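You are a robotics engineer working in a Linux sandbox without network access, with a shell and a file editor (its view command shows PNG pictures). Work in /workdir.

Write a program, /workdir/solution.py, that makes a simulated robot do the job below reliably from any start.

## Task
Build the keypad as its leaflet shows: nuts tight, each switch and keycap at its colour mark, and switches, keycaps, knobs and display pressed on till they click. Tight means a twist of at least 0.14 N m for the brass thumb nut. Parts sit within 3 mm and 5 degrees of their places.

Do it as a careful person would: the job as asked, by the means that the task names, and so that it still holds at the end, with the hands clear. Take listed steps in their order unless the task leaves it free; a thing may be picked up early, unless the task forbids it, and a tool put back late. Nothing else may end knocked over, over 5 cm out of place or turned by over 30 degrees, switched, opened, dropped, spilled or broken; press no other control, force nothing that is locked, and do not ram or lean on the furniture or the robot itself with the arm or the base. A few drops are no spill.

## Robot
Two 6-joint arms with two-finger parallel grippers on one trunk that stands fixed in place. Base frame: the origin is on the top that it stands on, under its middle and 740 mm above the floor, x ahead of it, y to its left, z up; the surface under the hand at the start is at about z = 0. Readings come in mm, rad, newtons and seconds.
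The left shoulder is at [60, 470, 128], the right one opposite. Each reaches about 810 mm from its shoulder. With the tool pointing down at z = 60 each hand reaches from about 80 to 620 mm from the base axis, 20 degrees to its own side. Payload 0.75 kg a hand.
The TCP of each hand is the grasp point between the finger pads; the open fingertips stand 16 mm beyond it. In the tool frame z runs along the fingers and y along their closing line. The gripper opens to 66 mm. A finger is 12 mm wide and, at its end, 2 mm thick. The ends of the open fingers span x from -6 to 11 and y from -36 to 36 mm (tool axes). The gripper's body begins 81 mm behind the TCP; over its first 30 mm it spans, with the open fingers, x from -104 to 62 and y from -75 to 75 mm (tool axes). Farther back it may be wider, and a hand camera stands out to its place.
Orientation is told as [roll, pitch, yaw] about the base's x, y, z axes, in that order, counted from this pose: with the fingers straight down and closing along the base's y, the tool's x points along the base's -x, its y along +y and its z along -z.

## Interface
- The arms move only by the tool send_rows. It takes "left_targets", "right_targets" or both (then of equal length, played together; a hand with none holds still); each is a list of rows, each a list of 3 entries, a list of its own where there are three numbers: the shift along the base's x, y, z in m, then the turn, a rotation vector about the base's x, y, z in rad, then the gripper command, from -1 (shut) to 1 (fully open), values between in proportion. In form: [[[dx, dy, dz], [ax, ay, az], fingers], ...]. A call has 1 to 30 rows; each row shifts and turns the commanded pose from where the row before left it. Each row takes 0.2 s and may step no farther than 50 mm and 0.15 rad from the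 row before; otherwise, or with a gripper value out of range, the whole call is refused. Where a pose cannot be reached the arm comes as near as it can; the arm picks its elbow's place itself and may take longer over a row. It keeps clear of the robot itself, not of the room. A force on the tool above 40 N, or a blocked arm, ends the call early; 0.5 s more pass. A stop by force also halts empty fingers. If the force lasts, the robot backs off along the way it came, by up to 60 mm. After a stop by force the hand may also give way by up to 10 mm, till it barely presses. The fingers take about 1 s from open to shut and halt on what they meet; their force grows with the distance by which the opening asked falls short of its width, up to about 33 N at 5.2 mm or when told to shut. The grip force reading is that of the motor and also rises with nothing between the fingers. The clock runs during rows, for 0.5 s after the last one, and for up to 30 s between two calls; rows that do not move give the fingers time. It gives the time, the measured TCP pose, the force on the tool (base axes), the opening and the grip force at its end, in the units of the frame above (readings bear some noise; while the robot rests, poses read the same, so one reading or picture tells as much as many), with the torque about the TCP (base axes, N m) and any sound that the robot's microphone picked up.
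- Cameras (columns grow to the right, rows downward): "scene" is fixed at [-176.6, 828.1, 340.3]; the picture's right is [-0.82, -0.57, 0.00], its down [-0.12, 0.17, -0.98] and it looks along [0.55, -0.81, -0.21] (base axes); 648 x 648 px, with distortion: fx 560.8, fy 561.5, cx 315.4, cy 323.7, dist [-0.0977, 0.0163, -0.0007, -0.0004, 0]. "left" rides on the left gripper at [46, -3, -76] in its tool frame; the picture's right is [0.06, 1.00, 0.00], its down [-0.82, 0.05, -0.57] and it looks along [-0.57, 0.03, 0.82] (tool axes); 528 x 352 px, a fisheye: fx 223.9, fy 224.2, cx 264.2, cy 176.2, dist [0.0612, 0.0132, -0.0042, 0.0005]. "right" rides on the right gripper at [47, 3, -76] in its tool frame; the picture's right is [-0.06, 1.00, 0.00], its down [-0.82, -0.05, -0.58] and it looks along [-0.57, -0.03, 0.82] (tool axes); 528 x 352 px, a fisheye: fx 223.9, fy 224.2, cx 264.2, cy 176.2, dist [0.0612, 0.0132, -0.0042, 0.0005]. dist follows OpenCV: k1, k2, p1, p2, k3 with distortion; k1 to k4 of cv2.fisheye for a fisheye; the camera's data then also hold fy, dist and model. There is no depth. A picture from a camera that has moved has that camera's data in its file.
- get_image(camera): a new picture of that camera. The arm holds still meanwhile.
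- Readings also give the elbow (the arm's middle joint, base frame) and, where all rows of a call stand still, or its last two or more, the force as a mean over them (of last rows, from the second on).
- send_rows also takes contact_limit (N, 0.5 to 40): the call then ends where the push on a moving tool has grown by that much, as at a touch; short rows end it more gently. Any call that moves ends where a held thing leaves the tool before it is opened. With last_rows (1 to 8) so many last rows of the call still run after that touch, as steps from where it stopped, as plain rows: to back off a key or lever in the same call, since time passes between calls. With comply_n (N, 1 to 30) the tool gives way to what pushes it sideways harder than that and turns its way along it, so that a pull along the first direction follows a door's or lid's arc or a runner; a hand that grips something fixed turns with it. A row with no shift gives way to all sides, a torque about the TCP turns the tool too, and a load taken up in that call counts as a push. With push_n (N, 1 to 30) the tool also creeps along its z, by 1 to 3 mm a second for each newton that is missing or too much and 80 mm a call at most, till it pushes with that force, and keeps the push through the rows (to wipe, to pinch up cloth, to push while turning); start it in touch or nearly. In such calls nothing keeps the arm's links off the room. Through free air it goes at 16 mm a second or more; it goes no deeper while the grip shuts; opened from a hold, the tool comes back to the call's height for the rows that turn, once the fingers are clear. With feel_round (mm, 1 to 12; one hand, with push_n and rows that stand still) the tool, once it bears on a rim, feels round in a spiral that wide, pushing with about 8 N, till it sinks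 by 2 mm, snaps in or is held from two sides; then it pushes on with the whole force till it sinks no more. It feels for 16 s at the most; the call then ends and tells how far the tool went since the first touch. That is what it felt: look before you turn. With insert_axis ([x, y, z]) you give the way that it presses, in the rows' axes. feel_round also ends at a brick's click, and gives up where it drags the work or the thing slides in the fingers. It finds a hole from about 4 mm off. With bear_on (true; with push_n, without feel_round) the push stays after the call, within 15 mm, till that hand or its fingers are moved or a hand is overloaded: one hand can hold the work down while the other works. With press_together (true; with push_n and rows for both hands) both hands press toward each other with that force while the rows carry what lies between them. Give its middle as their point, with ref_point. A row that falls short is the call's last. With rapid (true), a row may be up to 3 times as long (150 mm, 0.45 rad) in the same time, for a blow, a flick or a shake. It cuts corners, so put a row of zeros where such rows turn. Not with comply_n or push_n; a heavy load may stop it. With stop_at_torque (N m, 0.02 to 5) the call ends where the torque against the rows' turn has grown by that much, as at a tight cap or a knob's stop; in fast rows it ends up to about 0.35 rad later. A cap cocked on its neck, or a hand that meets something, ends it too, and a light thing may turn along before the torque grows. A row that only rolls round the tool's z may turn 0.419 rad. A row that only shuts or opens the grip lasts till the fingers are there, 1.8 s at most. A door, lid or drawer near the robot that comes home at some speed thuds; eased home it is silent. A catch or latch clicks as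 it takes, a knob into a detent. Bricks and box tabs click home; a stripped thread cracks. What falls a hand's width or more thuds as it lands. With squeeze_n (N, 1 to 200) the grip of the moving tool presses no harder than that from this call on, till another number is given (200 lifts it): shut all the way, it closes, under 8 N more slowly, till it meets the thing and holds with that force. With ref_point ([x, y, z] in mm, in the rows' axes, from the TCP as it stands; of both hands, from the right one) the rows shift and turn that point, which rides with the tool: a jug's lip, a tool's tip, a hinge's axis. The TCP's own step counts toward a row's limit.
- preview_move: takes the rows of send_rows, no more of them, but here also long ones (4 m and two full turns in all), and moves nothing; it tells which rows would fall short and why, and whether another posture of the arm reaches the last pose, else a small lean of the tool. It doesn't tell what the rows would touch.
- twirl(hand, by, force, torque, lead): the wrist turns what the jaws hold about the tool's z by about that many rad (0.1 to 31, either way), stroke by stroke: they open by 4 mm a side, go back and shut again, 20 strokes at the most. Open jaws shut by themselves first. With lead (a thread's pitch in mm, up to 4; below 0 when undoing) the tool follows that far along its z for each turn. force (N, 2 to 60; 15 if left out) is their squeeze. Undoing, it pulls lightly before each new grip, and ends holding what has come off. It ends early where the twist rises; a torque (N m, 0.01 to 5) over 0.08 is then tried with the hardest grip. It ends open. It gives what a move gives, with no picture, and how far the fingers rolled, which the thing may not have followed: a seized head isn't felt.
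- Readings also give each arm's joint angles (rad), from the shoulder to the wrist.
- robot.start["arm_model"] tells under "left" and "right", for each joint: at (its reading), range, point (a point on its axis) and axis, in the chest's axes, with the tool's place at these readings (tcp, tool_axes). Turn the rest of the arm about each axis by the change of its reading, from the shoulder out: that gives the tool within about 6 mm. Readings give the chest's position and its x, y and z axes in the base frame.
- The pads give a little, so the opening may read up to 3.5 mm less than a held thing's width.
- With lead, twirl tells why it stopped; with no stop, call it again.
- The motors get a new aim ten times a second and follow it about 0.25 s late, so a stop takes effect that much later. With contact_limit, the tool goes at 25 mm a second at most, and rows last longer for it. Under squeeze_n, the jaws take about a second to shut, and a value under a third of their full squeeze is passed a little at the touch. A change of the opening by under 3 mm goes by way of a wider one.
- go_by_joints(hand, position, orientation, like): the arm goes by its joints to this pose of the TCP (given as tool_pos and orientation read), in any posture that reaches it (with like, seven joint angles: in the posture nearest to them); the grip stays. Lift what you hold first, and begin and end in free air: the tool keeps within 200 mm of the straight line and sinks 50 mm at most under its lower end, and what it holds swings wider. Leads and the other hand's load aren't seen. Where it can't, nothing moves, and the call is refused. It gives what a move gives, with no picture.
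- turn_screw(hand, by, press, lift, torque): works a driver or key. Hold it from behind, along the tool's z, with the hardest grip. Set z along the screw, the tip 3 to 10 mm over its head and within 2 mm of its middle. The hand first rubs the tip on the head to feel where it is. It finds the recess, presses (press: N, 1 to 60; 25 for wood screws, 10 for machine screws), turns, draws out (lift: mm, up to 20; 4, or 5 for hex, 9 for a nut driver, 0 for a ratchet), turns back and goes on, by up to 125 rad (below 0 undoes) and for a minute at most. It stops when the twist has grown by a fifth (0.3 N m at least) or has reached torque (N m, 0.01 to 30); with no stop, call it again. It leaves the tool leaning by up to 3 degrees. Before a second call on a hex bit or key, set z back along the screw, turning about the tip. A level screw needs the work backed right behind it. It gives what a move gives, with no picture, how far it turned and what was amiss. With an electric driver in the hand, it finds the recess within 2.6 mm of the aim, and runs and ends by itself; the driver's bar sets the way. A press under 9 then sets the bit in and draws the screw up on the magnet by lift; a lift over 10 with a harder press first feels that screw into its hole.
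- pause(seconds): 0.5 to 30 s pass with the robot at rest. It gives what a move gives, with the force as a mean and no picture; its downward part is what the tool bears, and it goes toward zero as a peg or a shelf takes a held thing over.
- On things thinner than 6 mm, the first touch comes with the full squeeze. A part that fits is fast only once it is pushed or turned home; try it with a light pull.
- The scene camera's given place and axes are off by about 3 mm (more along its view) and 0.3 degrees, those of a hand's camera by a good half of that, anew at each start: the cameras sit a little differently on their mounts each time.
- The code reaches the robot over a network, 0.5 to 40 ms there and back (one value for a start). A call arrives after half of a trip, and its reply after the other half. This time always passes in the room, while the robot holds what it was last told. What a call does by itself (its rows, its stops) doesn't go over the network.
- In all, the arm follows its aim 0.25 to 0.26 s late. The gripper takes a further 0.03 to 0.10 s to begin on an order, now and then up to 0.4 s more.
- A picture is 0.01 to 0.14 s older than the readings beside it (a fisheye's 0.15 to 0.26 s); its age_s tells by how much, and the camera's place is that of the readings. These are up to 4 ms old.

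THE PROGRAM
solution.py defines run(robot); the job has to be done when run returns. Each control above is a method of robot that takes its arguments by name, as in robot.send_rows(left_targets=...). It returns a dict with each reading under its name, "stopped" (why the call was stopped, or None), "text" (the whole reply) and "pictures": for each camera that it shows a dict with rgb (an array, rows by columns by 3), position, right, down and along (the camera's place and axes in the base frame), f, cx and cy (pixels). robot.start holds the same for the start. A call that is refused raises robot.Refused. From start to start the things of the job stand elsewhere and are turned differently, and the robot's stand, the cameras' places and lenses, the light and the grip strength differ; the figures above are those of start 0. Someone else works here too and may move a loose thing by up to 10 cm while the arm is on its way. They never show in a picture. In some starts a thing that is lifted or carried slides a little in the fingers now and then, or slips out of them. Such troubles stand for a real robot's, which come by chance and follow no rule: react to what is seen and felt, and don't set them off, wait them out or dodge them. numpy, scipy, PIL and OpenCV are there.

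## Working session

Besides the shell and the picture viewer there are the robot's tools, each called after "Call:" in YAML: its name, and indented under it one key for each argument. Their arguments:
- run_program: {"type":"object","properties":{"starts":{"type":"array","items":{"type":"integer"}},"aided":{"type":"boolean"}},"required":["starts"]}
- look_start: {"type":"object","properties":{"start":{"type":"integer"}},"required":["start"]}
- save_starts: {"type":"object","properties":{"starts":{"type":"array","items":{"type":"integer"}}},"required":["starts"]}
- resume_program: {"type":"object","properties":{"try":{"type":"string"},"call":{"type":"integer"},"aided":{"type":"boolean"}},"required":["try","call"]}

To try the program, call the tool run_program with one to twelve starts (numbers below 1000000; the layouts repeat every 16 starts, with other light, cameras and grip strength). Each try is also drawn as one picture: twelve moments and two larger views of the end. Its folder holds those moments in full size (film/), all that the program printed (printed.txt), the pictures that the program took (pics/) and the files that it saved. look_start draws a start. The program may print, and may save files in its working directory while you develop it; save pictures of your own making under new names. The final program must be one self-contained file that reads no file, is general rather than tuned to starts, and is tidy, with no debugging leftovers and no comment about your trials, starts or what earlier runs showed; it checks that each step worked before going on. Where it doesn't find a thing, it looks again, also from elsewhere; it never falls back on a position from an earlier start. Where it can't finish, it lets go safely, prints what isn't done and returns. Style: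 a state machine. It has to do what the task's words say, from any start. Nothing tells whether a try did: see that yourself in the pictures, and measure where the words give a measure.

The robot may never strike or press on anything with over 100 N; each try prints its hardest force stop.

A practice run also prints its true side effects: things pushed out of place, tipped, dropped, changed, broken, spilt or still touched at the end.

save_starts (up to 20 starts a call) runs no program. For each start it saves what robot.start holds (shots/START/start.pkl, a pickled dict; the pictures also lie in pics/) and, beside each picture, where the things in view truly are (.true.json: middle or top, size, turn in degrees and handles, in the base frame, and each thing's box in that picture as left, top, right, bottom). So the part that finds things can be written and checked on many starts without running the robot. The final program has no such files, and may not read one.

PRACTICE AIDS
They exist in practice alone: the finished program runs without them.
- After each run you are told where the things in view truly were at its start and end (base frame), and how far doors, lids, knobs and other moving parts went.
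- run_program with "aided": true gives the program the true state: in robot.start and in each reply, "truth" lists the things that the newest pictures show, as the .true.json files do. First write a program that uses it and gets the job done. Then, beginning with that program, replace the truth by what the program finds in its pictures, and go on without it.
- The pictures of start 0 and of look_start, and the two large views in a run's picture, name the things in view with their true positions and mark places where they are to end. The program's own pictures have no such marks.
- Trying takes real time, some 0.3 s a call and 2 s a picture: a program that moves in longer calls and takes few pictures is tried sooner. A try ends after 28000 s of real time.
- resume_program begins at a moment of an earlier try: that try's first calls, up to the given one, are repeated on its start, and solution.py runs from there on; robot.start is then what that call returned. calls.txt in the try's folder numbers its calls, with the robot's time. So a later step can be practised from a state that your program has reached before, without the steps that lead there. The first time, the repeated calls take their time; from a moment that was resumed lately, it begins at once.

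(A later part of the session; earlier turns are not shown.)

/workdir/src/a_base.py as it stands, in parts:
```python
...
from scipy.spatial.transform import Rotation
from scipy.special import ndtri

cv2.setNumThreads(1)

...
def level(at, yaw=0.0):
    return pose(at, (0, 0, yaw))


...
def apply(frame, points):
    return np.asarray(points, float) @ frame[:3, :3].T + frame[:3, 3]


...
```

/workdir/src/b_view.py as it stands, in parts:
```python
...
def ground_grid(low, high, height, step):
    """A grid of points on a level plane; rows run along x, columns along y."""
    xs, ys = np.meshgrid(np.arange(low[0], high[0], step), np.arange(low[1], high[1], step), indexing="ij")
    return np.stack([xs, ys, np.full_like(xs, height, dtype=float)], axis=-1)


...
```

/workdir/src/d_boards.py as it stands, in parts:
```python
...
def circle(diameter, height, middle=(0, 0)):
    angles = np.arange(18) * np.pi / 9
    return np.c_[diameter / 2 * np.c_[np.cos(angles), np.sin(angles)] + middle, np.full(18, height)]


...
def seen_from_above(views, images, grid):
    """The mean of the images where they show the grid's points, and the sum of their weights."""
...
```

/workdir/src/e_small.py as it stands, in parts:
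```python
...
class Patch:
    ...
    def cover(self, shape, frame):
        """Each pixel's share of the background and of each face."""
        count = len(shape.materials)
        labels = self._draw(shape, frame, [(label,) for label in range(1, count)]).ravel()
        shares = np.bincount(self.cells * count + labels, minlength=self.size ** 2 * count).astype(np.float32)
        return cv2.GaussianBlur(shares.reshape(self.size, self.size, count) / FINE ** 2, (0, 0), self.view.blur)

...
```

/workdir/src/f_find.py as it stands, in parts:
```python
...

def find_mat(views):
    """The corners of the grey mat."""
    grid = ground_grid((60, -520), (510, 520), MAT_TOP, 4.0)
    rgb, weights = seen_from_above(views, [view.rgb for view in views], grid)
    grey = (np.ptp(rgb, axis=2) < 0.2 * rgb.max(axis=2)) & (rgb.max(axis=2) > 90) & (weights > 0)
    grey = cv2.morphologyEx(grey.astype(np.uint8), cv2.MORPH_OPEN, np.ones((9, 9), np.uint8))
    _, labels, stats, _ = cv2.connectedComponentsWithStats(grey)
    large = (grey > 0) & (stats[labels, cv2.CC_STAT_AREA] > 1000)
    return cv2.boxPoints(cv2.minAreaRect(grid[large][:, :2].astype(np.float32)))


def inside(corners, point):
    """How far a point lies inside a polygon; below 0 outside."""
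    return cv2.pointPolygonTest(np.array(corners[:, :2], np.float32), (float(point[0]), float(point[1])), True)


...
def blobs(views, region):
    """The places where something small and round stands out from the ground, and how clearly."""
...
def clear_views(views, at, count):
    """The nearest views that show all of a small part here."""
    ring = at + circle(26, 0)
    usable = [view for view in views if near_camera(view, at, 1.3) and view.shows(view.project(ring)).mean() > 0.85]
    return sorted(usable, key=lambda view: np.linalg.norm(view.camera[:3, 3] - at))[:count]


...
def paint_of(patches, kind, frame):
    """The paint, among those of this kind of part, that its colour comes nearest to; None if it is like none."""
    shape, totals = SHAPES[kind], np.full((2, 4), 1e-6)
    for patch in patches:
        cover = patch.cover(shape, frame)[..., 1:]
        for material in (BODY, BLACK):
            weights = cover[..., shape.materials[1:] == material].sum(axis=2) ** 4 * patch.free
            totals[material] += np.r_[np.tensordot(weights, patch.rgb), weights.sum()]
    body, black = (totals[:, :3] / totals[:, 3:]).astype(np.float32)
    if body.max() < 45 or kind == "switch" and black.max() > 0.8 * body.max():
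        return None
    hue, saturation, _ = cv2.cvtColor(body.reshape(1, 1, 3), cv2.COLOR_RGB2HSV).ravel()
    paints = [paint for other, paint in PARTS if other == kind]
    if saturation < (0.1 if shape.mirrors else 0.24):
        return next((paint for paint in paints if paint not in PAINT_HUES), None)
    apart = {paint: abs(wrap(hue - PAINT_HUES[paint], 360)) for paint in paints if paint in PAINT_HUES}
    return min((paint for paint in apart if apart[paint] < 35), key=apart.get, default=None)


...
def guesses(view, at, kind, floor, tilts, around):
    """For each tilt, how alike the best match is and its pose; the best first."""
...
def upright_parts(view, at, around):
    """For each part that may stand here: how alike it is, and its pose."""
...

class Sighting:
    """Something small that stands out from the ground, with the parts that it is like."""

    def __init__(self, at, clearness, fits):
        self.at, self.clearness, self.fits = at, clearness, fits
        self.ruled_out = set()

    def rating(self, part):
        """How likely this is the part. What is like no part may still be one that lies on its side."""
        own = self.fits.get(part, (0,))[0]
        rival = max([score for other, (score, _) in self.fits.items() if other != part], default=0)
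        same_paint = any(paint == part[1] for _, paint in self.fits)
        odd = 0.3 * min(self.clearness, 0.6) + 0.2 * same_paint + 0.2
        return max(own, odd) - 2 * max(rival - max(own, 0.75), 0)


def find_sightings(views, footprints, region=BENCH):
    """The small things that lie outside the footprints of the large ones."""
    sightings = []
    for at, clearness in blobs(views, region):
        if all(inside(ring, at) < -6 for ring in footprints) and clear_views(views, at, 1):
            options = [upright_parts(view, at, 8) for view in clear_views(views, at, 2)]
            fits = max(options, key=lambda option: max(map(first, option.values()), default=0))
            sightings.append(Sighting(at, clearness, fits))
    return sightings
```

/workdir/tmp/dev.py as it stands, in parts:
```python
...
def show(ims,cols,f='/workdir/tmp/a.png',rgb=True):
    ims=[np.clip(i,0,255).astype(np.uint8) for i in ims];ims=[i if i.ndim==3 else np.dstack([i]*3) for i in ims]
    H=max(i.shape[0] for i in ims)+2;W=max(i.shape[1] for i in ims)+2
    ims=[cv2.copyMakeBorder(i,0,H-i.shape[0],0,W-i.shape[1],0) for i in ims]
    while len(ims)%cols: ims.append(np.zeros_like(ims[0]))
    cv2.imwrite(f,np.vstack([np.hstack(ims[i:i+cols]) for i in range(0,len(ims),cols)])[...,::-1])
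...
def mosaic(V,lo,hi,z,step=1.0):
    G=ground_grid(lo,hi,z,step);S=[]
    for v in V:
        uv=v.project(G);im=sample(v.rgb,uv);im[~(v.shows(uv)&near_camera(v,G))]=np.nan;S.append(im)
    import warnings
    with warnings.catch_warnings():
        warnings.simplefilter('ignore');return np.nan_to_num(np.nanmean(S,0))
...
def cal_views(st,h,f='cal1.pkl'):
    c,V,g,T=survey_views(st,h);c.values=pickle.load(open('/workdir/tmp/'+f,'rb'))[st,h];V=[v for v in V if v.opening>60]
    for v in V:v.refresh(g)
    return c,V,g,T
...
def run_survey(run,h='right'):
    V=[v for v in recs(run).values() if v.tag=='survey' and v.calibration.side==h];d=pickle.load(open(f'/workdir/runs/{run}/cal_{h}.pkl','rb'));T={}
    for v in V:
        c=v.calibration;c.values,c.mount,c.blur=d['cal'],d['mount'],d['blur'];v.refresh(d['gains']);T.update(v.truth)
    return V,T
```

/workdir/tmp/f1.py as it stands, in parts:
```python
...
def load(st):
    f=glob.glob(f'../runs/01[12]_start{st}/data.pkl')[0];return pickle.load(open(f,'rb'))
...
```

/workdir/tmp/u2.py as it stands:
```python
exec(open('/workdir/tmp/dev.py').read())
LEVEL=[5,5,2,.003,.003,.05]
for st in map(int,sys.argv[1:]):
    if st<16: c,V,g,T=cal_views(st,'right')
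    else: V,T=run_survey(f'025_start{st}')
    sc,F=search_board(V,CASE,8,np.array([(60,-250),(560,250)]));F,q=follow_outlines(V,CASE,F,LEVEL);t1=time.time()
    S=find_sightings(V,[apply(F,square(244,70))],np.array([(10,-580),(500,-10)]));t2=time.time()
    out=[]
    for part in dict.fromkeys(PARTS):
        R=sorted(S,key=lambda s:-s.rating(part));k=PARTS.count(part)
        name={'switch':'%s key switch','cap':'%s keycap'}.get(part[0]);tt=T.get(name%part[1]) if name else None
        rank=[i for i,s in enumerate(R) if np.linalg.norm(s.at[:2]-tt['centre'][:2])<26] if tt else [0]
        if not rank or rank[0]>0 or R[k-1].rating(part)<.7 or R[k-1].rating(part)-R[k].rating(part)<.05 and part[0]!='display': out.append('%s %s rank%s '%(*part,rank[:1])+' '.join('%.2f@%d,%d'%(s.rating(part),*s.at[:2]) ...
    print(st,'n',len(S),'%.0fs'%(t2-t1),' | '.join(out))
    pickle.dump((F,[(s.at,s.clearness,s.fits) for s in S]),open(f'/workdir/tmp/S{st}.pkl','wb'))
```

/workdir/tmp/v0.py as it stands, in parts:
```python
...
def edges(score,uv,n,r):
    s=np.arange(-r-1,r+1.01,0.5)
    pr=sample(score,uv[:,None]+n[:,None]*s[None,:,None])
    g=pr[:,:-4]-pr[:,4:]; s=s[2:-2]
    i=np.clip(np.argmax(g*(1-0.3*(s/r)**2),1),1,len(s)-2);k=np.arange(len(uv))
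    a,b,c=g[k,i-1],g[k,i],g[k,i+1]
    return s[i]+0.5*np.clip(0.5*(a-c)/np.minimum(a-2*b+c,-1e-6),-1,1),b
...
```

View /workdir/tmp/a.png

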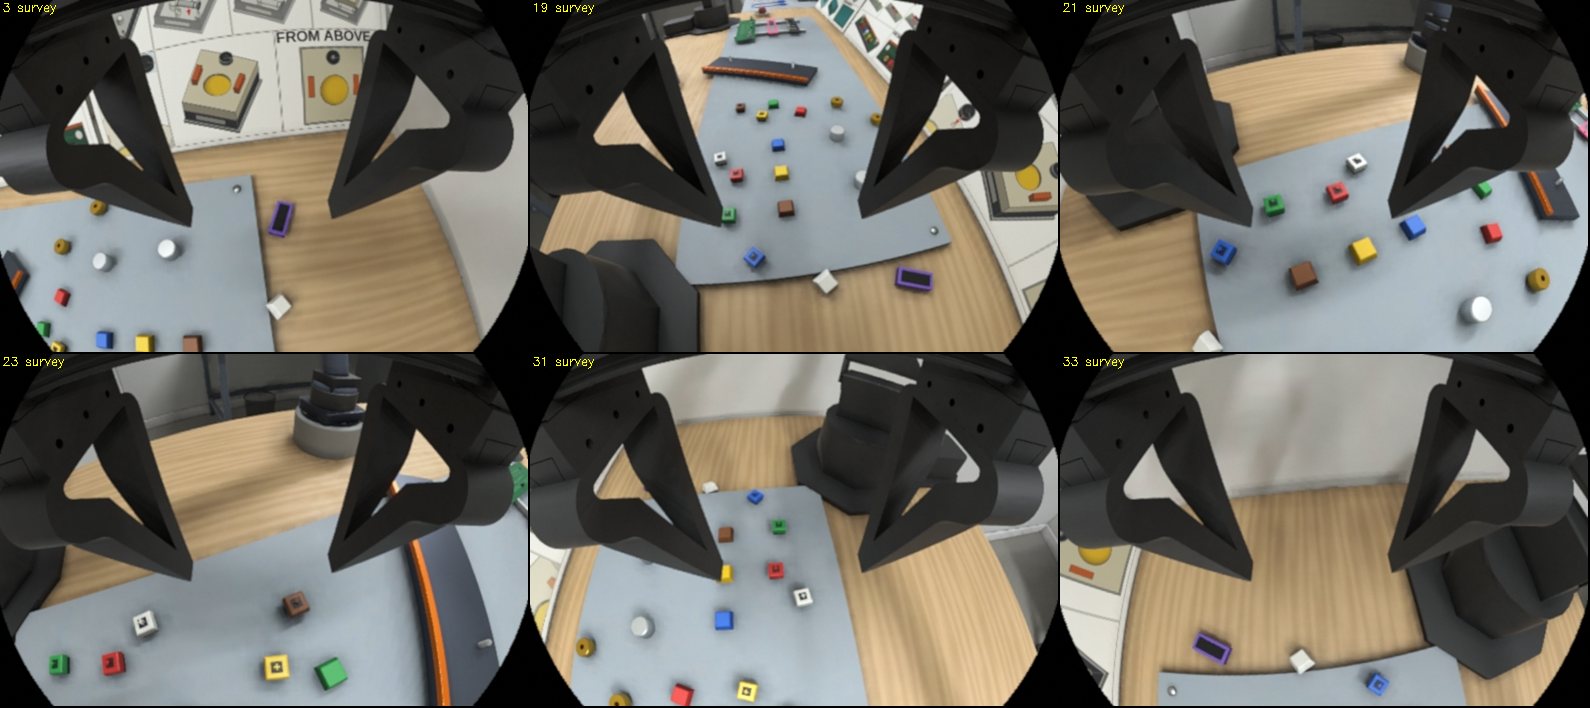

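```bash
cd /workdir; grep -i -A3 preview runs/020_start5/solution.py | head -5; head -c 700 runs/020_start5/log.txt; echo; python3 - <<'E'
import re
p='/workdir/src/f_find.py';s=open(p).read()
s=s.replace('''def find_mat(views):
    """The corners of the grey mat."""
    grid = ground_grid((60, -520), (510, 520), MAT_TOP, 4.0)
    rgb, weights = seen_from_above(views, [view.rgb for view in views], grid)
    grey = (np.ptp(rgb, axis=2) < 0.2 * rgb.max(axis=2)) & (rgb.max(axis=2) > 90) & (weights > 0)
    grey = cv2.morphologyEx(grey.astype(np.uint8), cv2.MORPH_OPEN, np.ones((9, 9), np.uint8))
    _, labels, stats, _ = cv2.connectedComponentsWithStats(grey)
    large = (grey > 0) & (stats[labels, cv2.CC_STAT_AREA] > 1000)
    return cv2.boxPoints(cv2.minAreaRect(grid[large][:, :2].astype(np.float32)))
''','''def find_mat(views):
    """The corners of the grey mat, as far as it lies on the right arm's side."""
    grid = ground_grid((120, -500), (510, 150), MAT_TOP, 2.0)
    rgb = seen_from_above(views, [view.rgb for view in views], grid)[0]
    grey = (rgb[..., 0] - rgb[..., 2] < 0.15 * rgb.max(axis=2)) & (rgb.max(axis=2) > 90)
    grey = cv2.morphologyEx(grey.astype(np.uint8), cv2.MORPH_OPEN, np.ones((15, 15), np.uint8)) > 0
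    xs, ys = grid[:, 0, 0], grid[0, :, 1]
    columns, rows = grey.sum(axis=0) > 80, grey.sum(axis=1) > 150
    near, far = xs[grey.argmax(axis=0)], xs[::-1][grey[::-1].argmax(axis=0)]
    slope, *_ = theilslopes(near[columns], ys[columns])
    near, far = (np.median((edge - slope * ys)[columns]) for edge in (near, far))
    end = np.median((ys[grey.argmax(axis=1)] + slope * xs)[rows])
    return apply(level((0, 0, 0), -slope), [(near, end, 0), (far, end, 0), (far, 400, 0), (near, 400, 0)])
''')
s=s.replace('''        cover = patch.cover(shape, frame)[..., 1:]
        for material in (BODY, BLACK):
            weights = cover[..., shape.materials[1:] == material].sum(axis=2) ** 4 * patch.free
''','''        cover = patch.cover(shape, frame)[..., 1:]
        glare = (patch.rgb.min(axis=2) > 175) & (kind in ("nut", "knob", "display"))
        for material in (BODY, BLACK):
            weights = cover[..., shape.materials[1:] == material].sum(axis=2) ** 4 * patch.free * (1 - 0.95 * glare)
''')
s=s.replace('''class Sighting:''','''def knob_places(views, region):
    """The places that look like a knob, which hardly stands out from the mat but by its edges."""
    found = []
    for at in ground_grid(region[0], region[1], 15, 30.0).reshape(-1, 3):
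        for view in clear_views(views, at, 1):
            score, frame = guesses(view, at, "knob", MAT_TOP, (0,), 18)[0]
            found += [(apply(frame, (0, 0, 4)), score)] if score > 0.45 else []
    return sorted(found, key=lambda entry: -entry[1])


class Sighting:''')
s=s.replace('''    sightings = []
    for at, clearness in blobs(views, region):
        if all(inside(ring, at) < -6 for ring in footprints) and clear_views(views, at, 1):
            options = [upright_parts(view, at, 8) for view in clear_views(views, at, 2)]
            fits = max(options, key=lambda option: max(map(first, option.values()), default=0))
            sightings.append(Sighting(at, clearness, fits))
    return sightings''','''    places, sightings = blobs(views, region), []
    for at, _ in knob_places(views, region):
        places += [(at, 0.1)] if all(np.linalg.norm((at - other)[:2]) > 10 for other, _ in places) else []
    for at, clearness in places:
        if all(inside(ring, at) < -6 for ring in footprints) and clear_views(views, at, 1):
            options = [upright_parts(view, at, 8) for view in clear_views(views, at, 2)]
            fits = {part: fit for option in options for part, fit in option.items()
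                    if fit[0] >= max(other.get(part, fit)[0] for other in options)}
            sightings.append(Sighting(at, clearness, fits))
    return sightings''')
open(p,'w').write(s)
p='/workdir/src/a_base.py';s=open(p).read()
s=s.replace("from scipy.special import ndtri\n","from scipy.special import ndtri\nfrom scipy.stats import theilslopes\n");open(p,'w').write(s)
p='/workdir/tmp/u2.py';s=open(p).read()
s=s.replace("print(st,'n'","M=find_mat(V);print(st,M[:2,:2].round().ravel(),'n'").replace("pickle.dump((F,[","pickle.dump((F,M,[");open(p,'w').write(s)
E
(python3 tmp/u2.py 0 1 2 3 4 5 6 7 16 17 19 > tmp/o1.txt 2>&1 &  python3 tmp/u2.py 8 9 10 11 12 13 14 15 20 27 28 > tmp/o2.txt 2>&1; wait); cat tmp/o1.txt tmp/o2.txt | cut -c1-330
```

```text
    log(robot.preview_move(right_targets=[[[0,0,0],[0,0,0],1]])['text'][:600]);log(R.reply['text'][:300] if 'text' in R.reply else R.reply.keys())
    def jj(tag): 
        qr=joints_for('right',R.read_pose());log(tag,'q',qr*1e3-q0*[1,1,1,1,1,0]*1e3,'pos',R.read_pose()[:3,3]-p0,'T',R.reading('torque'),R.reading('contact_force'))
    def sweep(tag):
  #1 preview_move {} | every row is in reach
every row is in reach
time: 0.0
left_tool_pos: [395.4, 471.3, 246.1]
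left_orientation: [0.0, 0.019, -0.001]
left_contact_force: [0.1, -0.5, 0.6]
left_torque: [0.01, -0.04, -0.02]
left_opening: 65.8
left_finger_force: 0.0
left_joint angles: [-0.003, -0.066, 0.0, 1.588, 0.0, 1.641, -0.005]
left_elbow: [102.6, 468.7, 433.2]
a aim-read [-2.2   2.06  0.12 -3.67  2.71 -3.59]
a q [    0.39    20.01   -20.29    15.25    40.46 -2508.14] pos [-4.4 -1.8 -4.1] T [ 0.05 -0.06 -0.02] [-1.9 -4.3  0.2]
a q [    0.28    20.6    -11.69    17.43    15.58 -1268.39] pos [-3.6  0.6 -7. ] T [ 0.04 -0.02  0.09] [ 1.1  0.4 -1.5]
a q [ 0.51 20.88 -1.3  -2.59  1.87 -5.14] p
0 [ 182. -418.  480. -418.] n 29 17s switch brown rank[0] 0.58@164,-149 0.28@469,-415 tilt144
1 [ 196. -430.  495. -424.] n 28 13s 
2 [ 215. -431.  513. -421.] n 27 13s switch blue rank[0] 1.07@38,-314 1.06@46,-323
3 [ 185. -416.  483. -414.] n 29 14s 
4 [ 214. -430.  501. -430.] n 25 12s switch green rank[0] 0.56@182,-352 0.28@475,-431 tilt96
5 [ 135. -416.  512. -410.] n 31 12s 
6 [ 190. -422.  490. -423.] n 26 12s 
7 [ 196. -422.  494. -422.] n 31 13s 
16 [ 182. -420.  480. -420.] n 27 12s switch brown rank[0] 0.54@163,-151 0.28@466,-415 tilt144
17 [ 197. -429.  495. -422.] n 26 13s 
19 [ 187. -417.  485. -414.] n 28 13s 
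8 [ 180. -418.  476. -418.] n 26 14s 
9 [ 203. -430.  502. -434.] n 28 15s 
10 [ 174. -417.  473. -415.] n 28 13s knob grey rank[0] 0.97@468,-258 0.97@479,-257 0.94@444,-301
11 [ 206. -420.  502. -417.] n 27 13s 
12 [ 185. -422.  484. -424.] n 26 13s switch yellow rank[0] 0.58@173,-178 0.44@397,-152 tilt75
13 [ 194. -420.  492. -420.] n 26 12s switch red rank[0] 0.38@179,-302 0.28@481,-416 tilt96 | cap white rank[0] 1.07@214,-470 1.02@220,-462
14 [ 183. -418.  479. -416.] n 25 13s switch brown rank[0] 0.51@169,-158 0.37@172,-215 tilt96 | switch yellow rank[0] 0.70@172,-215 0.32@397,-173 tilt132
15 [ 187. -423.  486. -427.] n 30 13s 
20 [ 217. -431.  502. -429.] n 25 12s switch green rank[1] 0.78@292,-146 0.54@181,-352 tilt96
27 [ 206. -422.  502. -422.] n 23 12s switch green rank[] 0.29@151,-398 0.29@215,-418 | switch yellow rank[] 0.84@328,-299 0.31@377,-226
28 [ 186. -422.  486. -422.] n 25 12s switch yellow rank[0] 0.57@173,-178 0.43@307,-438 tilt75
```

```bash
cd /workdir; python3 - <<'E'
exec(open('/workdir/tmp/dev.py').read())
V,T=run_survey('025_start27');print([(n,t['centre']) for n,t in T.items() if 'key s' in n])
F,M,S=pickle.load(open('tmp/S27.pkl','rb'))
def top(V,S):
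    m=mosaic(V,(0,-520),(520,150),10);m=np.ascontiguousarray(np.clip(m,0,255).astype(np.uint8))
    for at,c,f in S: cv2.circle(m,(int(at[1]+520),int(at[0])),14,(255,0,255),1)
    return m[::-1,::-1]
a=top(V,S)
c,V,g,T=cal_views(5,'right');F,M,S=pickle.load(open('tmp/S5.pkl','rb'))
show([a,top(V,S)],2)
E
```

```text
[('red key switch', [273.0, -299.0, 15.0]), ('brown key switch', [100.0, -51.0, 7.0]), ('blue key switch', [175.0, -382.0, 7.0]), ('white key switch', [165.0, -185.0, 7.0]), ('green key switch', [36.0, -263.0, 7.0]), ('yellow key switch', [39.0, -140.0, 7.0])]
```

View /workdir/tmp/a.png

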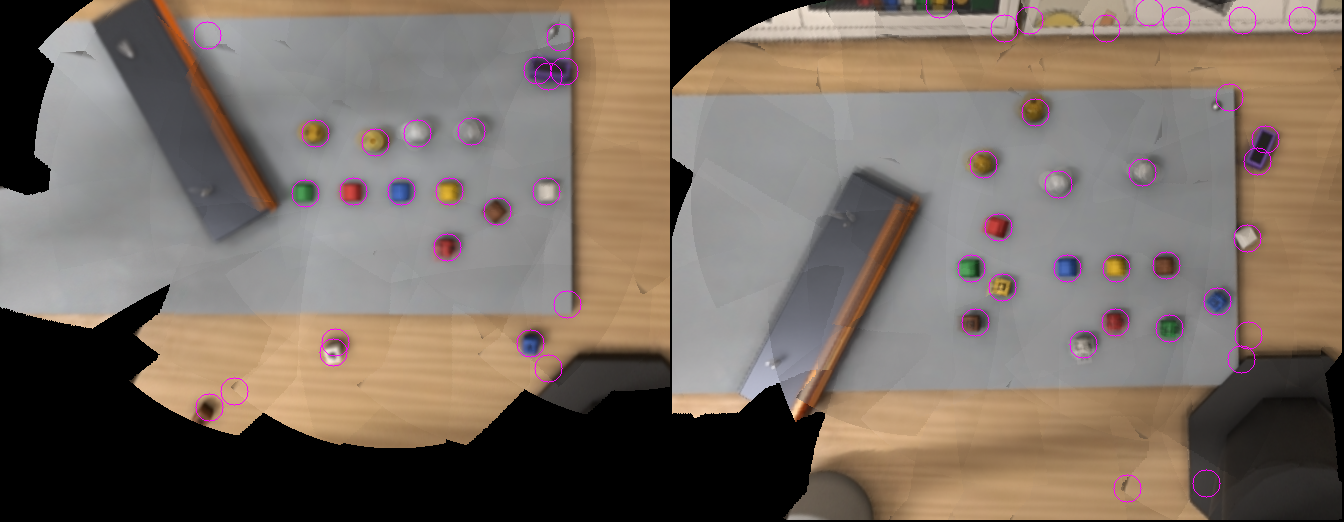

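```bash
cd /workdir; head -8 runs/025_start27/log.txt | cut -c1-250; python3 - <<'E'
exec(open('/workdir/tmp/dev.py').read())
for st in (27,28):
    V,T=run_survey(f'025_start{st}');print([(v.n,*v.tool[:3,3].round().astype(int).tolist(),round(float(v.joints[5]),1)) for v in V])
E
```

```text
  #8 send_rows  | right hand out of reach, approached as far as the arm can: row 4 (row 4: the arm would meet the other arm; short by 30.0 mm and 0.122 rad)
  #12 send_rows  | right hand out of reach, approached as far as the arm can: row 2 (row 2: the arm would meet the other arm; short by 24.0 mm and 0.0 rad)
cpu 7.623797362
  #34 send_rows  | stopped in row 6 (right hand): the force on the tool passed its limit at 40 N (the readings are from after the stop); the commanded pose is now the measured one
0 0 [ 175. -522.   12.] the right arm was stopped on its way: stopped in row 6 (right hand): the force on the tool passed its limit at 40 N (the readings are from after the stop); the commanded pose is now the measured one
1 0 [ 448. -414.   12.] strain 0.00 [ 448.  -417.5   63.2] [  0.   0. -90.] miss [4.2 2.3 6.8] [-1.9 -1.   0.1]
1 1 [ 448. -414.   12.] strain 0.00 [ 449.8 -411.    63.2] [ 0.  0. 60.] miss [1.  1.9 1.8] [ 0.9 -0.1  1.3]
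2 0 [ 450. -388.   12.] strain 0.00 [ 449.5 -385.    63.2] [ 0.  0. 90.] miss [3.6 3.8 6.6] [-2.2 -1.3  0.7]
[(3, 332, -429, 155, 0.1), (5, 398, -298, 146, 0.5), (7, 395, -150, 143, 0.8), (9, 342, -75, 143, 0.6), (11, 371, -99, 123, -0.5), (13, 330, -98, 127, -0.4), (15, 328, -206, 134, -0.6), (17, 330, -335, 136, -0.9), (19, 360, -456, 137, -1.3), (21, 352, -368, 92, -2.3), (23, 296, -211, 84, -1.8), (25, 396, -287, 64, -0.9), (27, 417, -260, 64, 0.8), (29, 431, -336, 60, 2.1), (31, 304, -288, 137, 2.4), (33, 363, -516, 137, 1.6)]
[(3, 326, -434, 152, 0.2), (5, 395, -309, 147, 0.5), (7, 397, -160, 146, 0.7), (9, 300, -40, 144, 0.5), (11, 329, -65, 116, -0.6), (13, 233, -66, 139, -0.4), (15, 230, -174, 145, -0.5), (17, 229, -305, 149, -0.8), (19, 256, -424, 150, -1.3), (21, 250, -337, 101, -2.3), (23, 201, -179, 98, -1.8), (25, 298, -254, 81, -0.8), (27, 318, -229, 77, 0.8), (29, 327, -304, 76, 2.1), (31, 203, -256, 148, 2.6), (33, 256, -484, 150, 1.5)]
```

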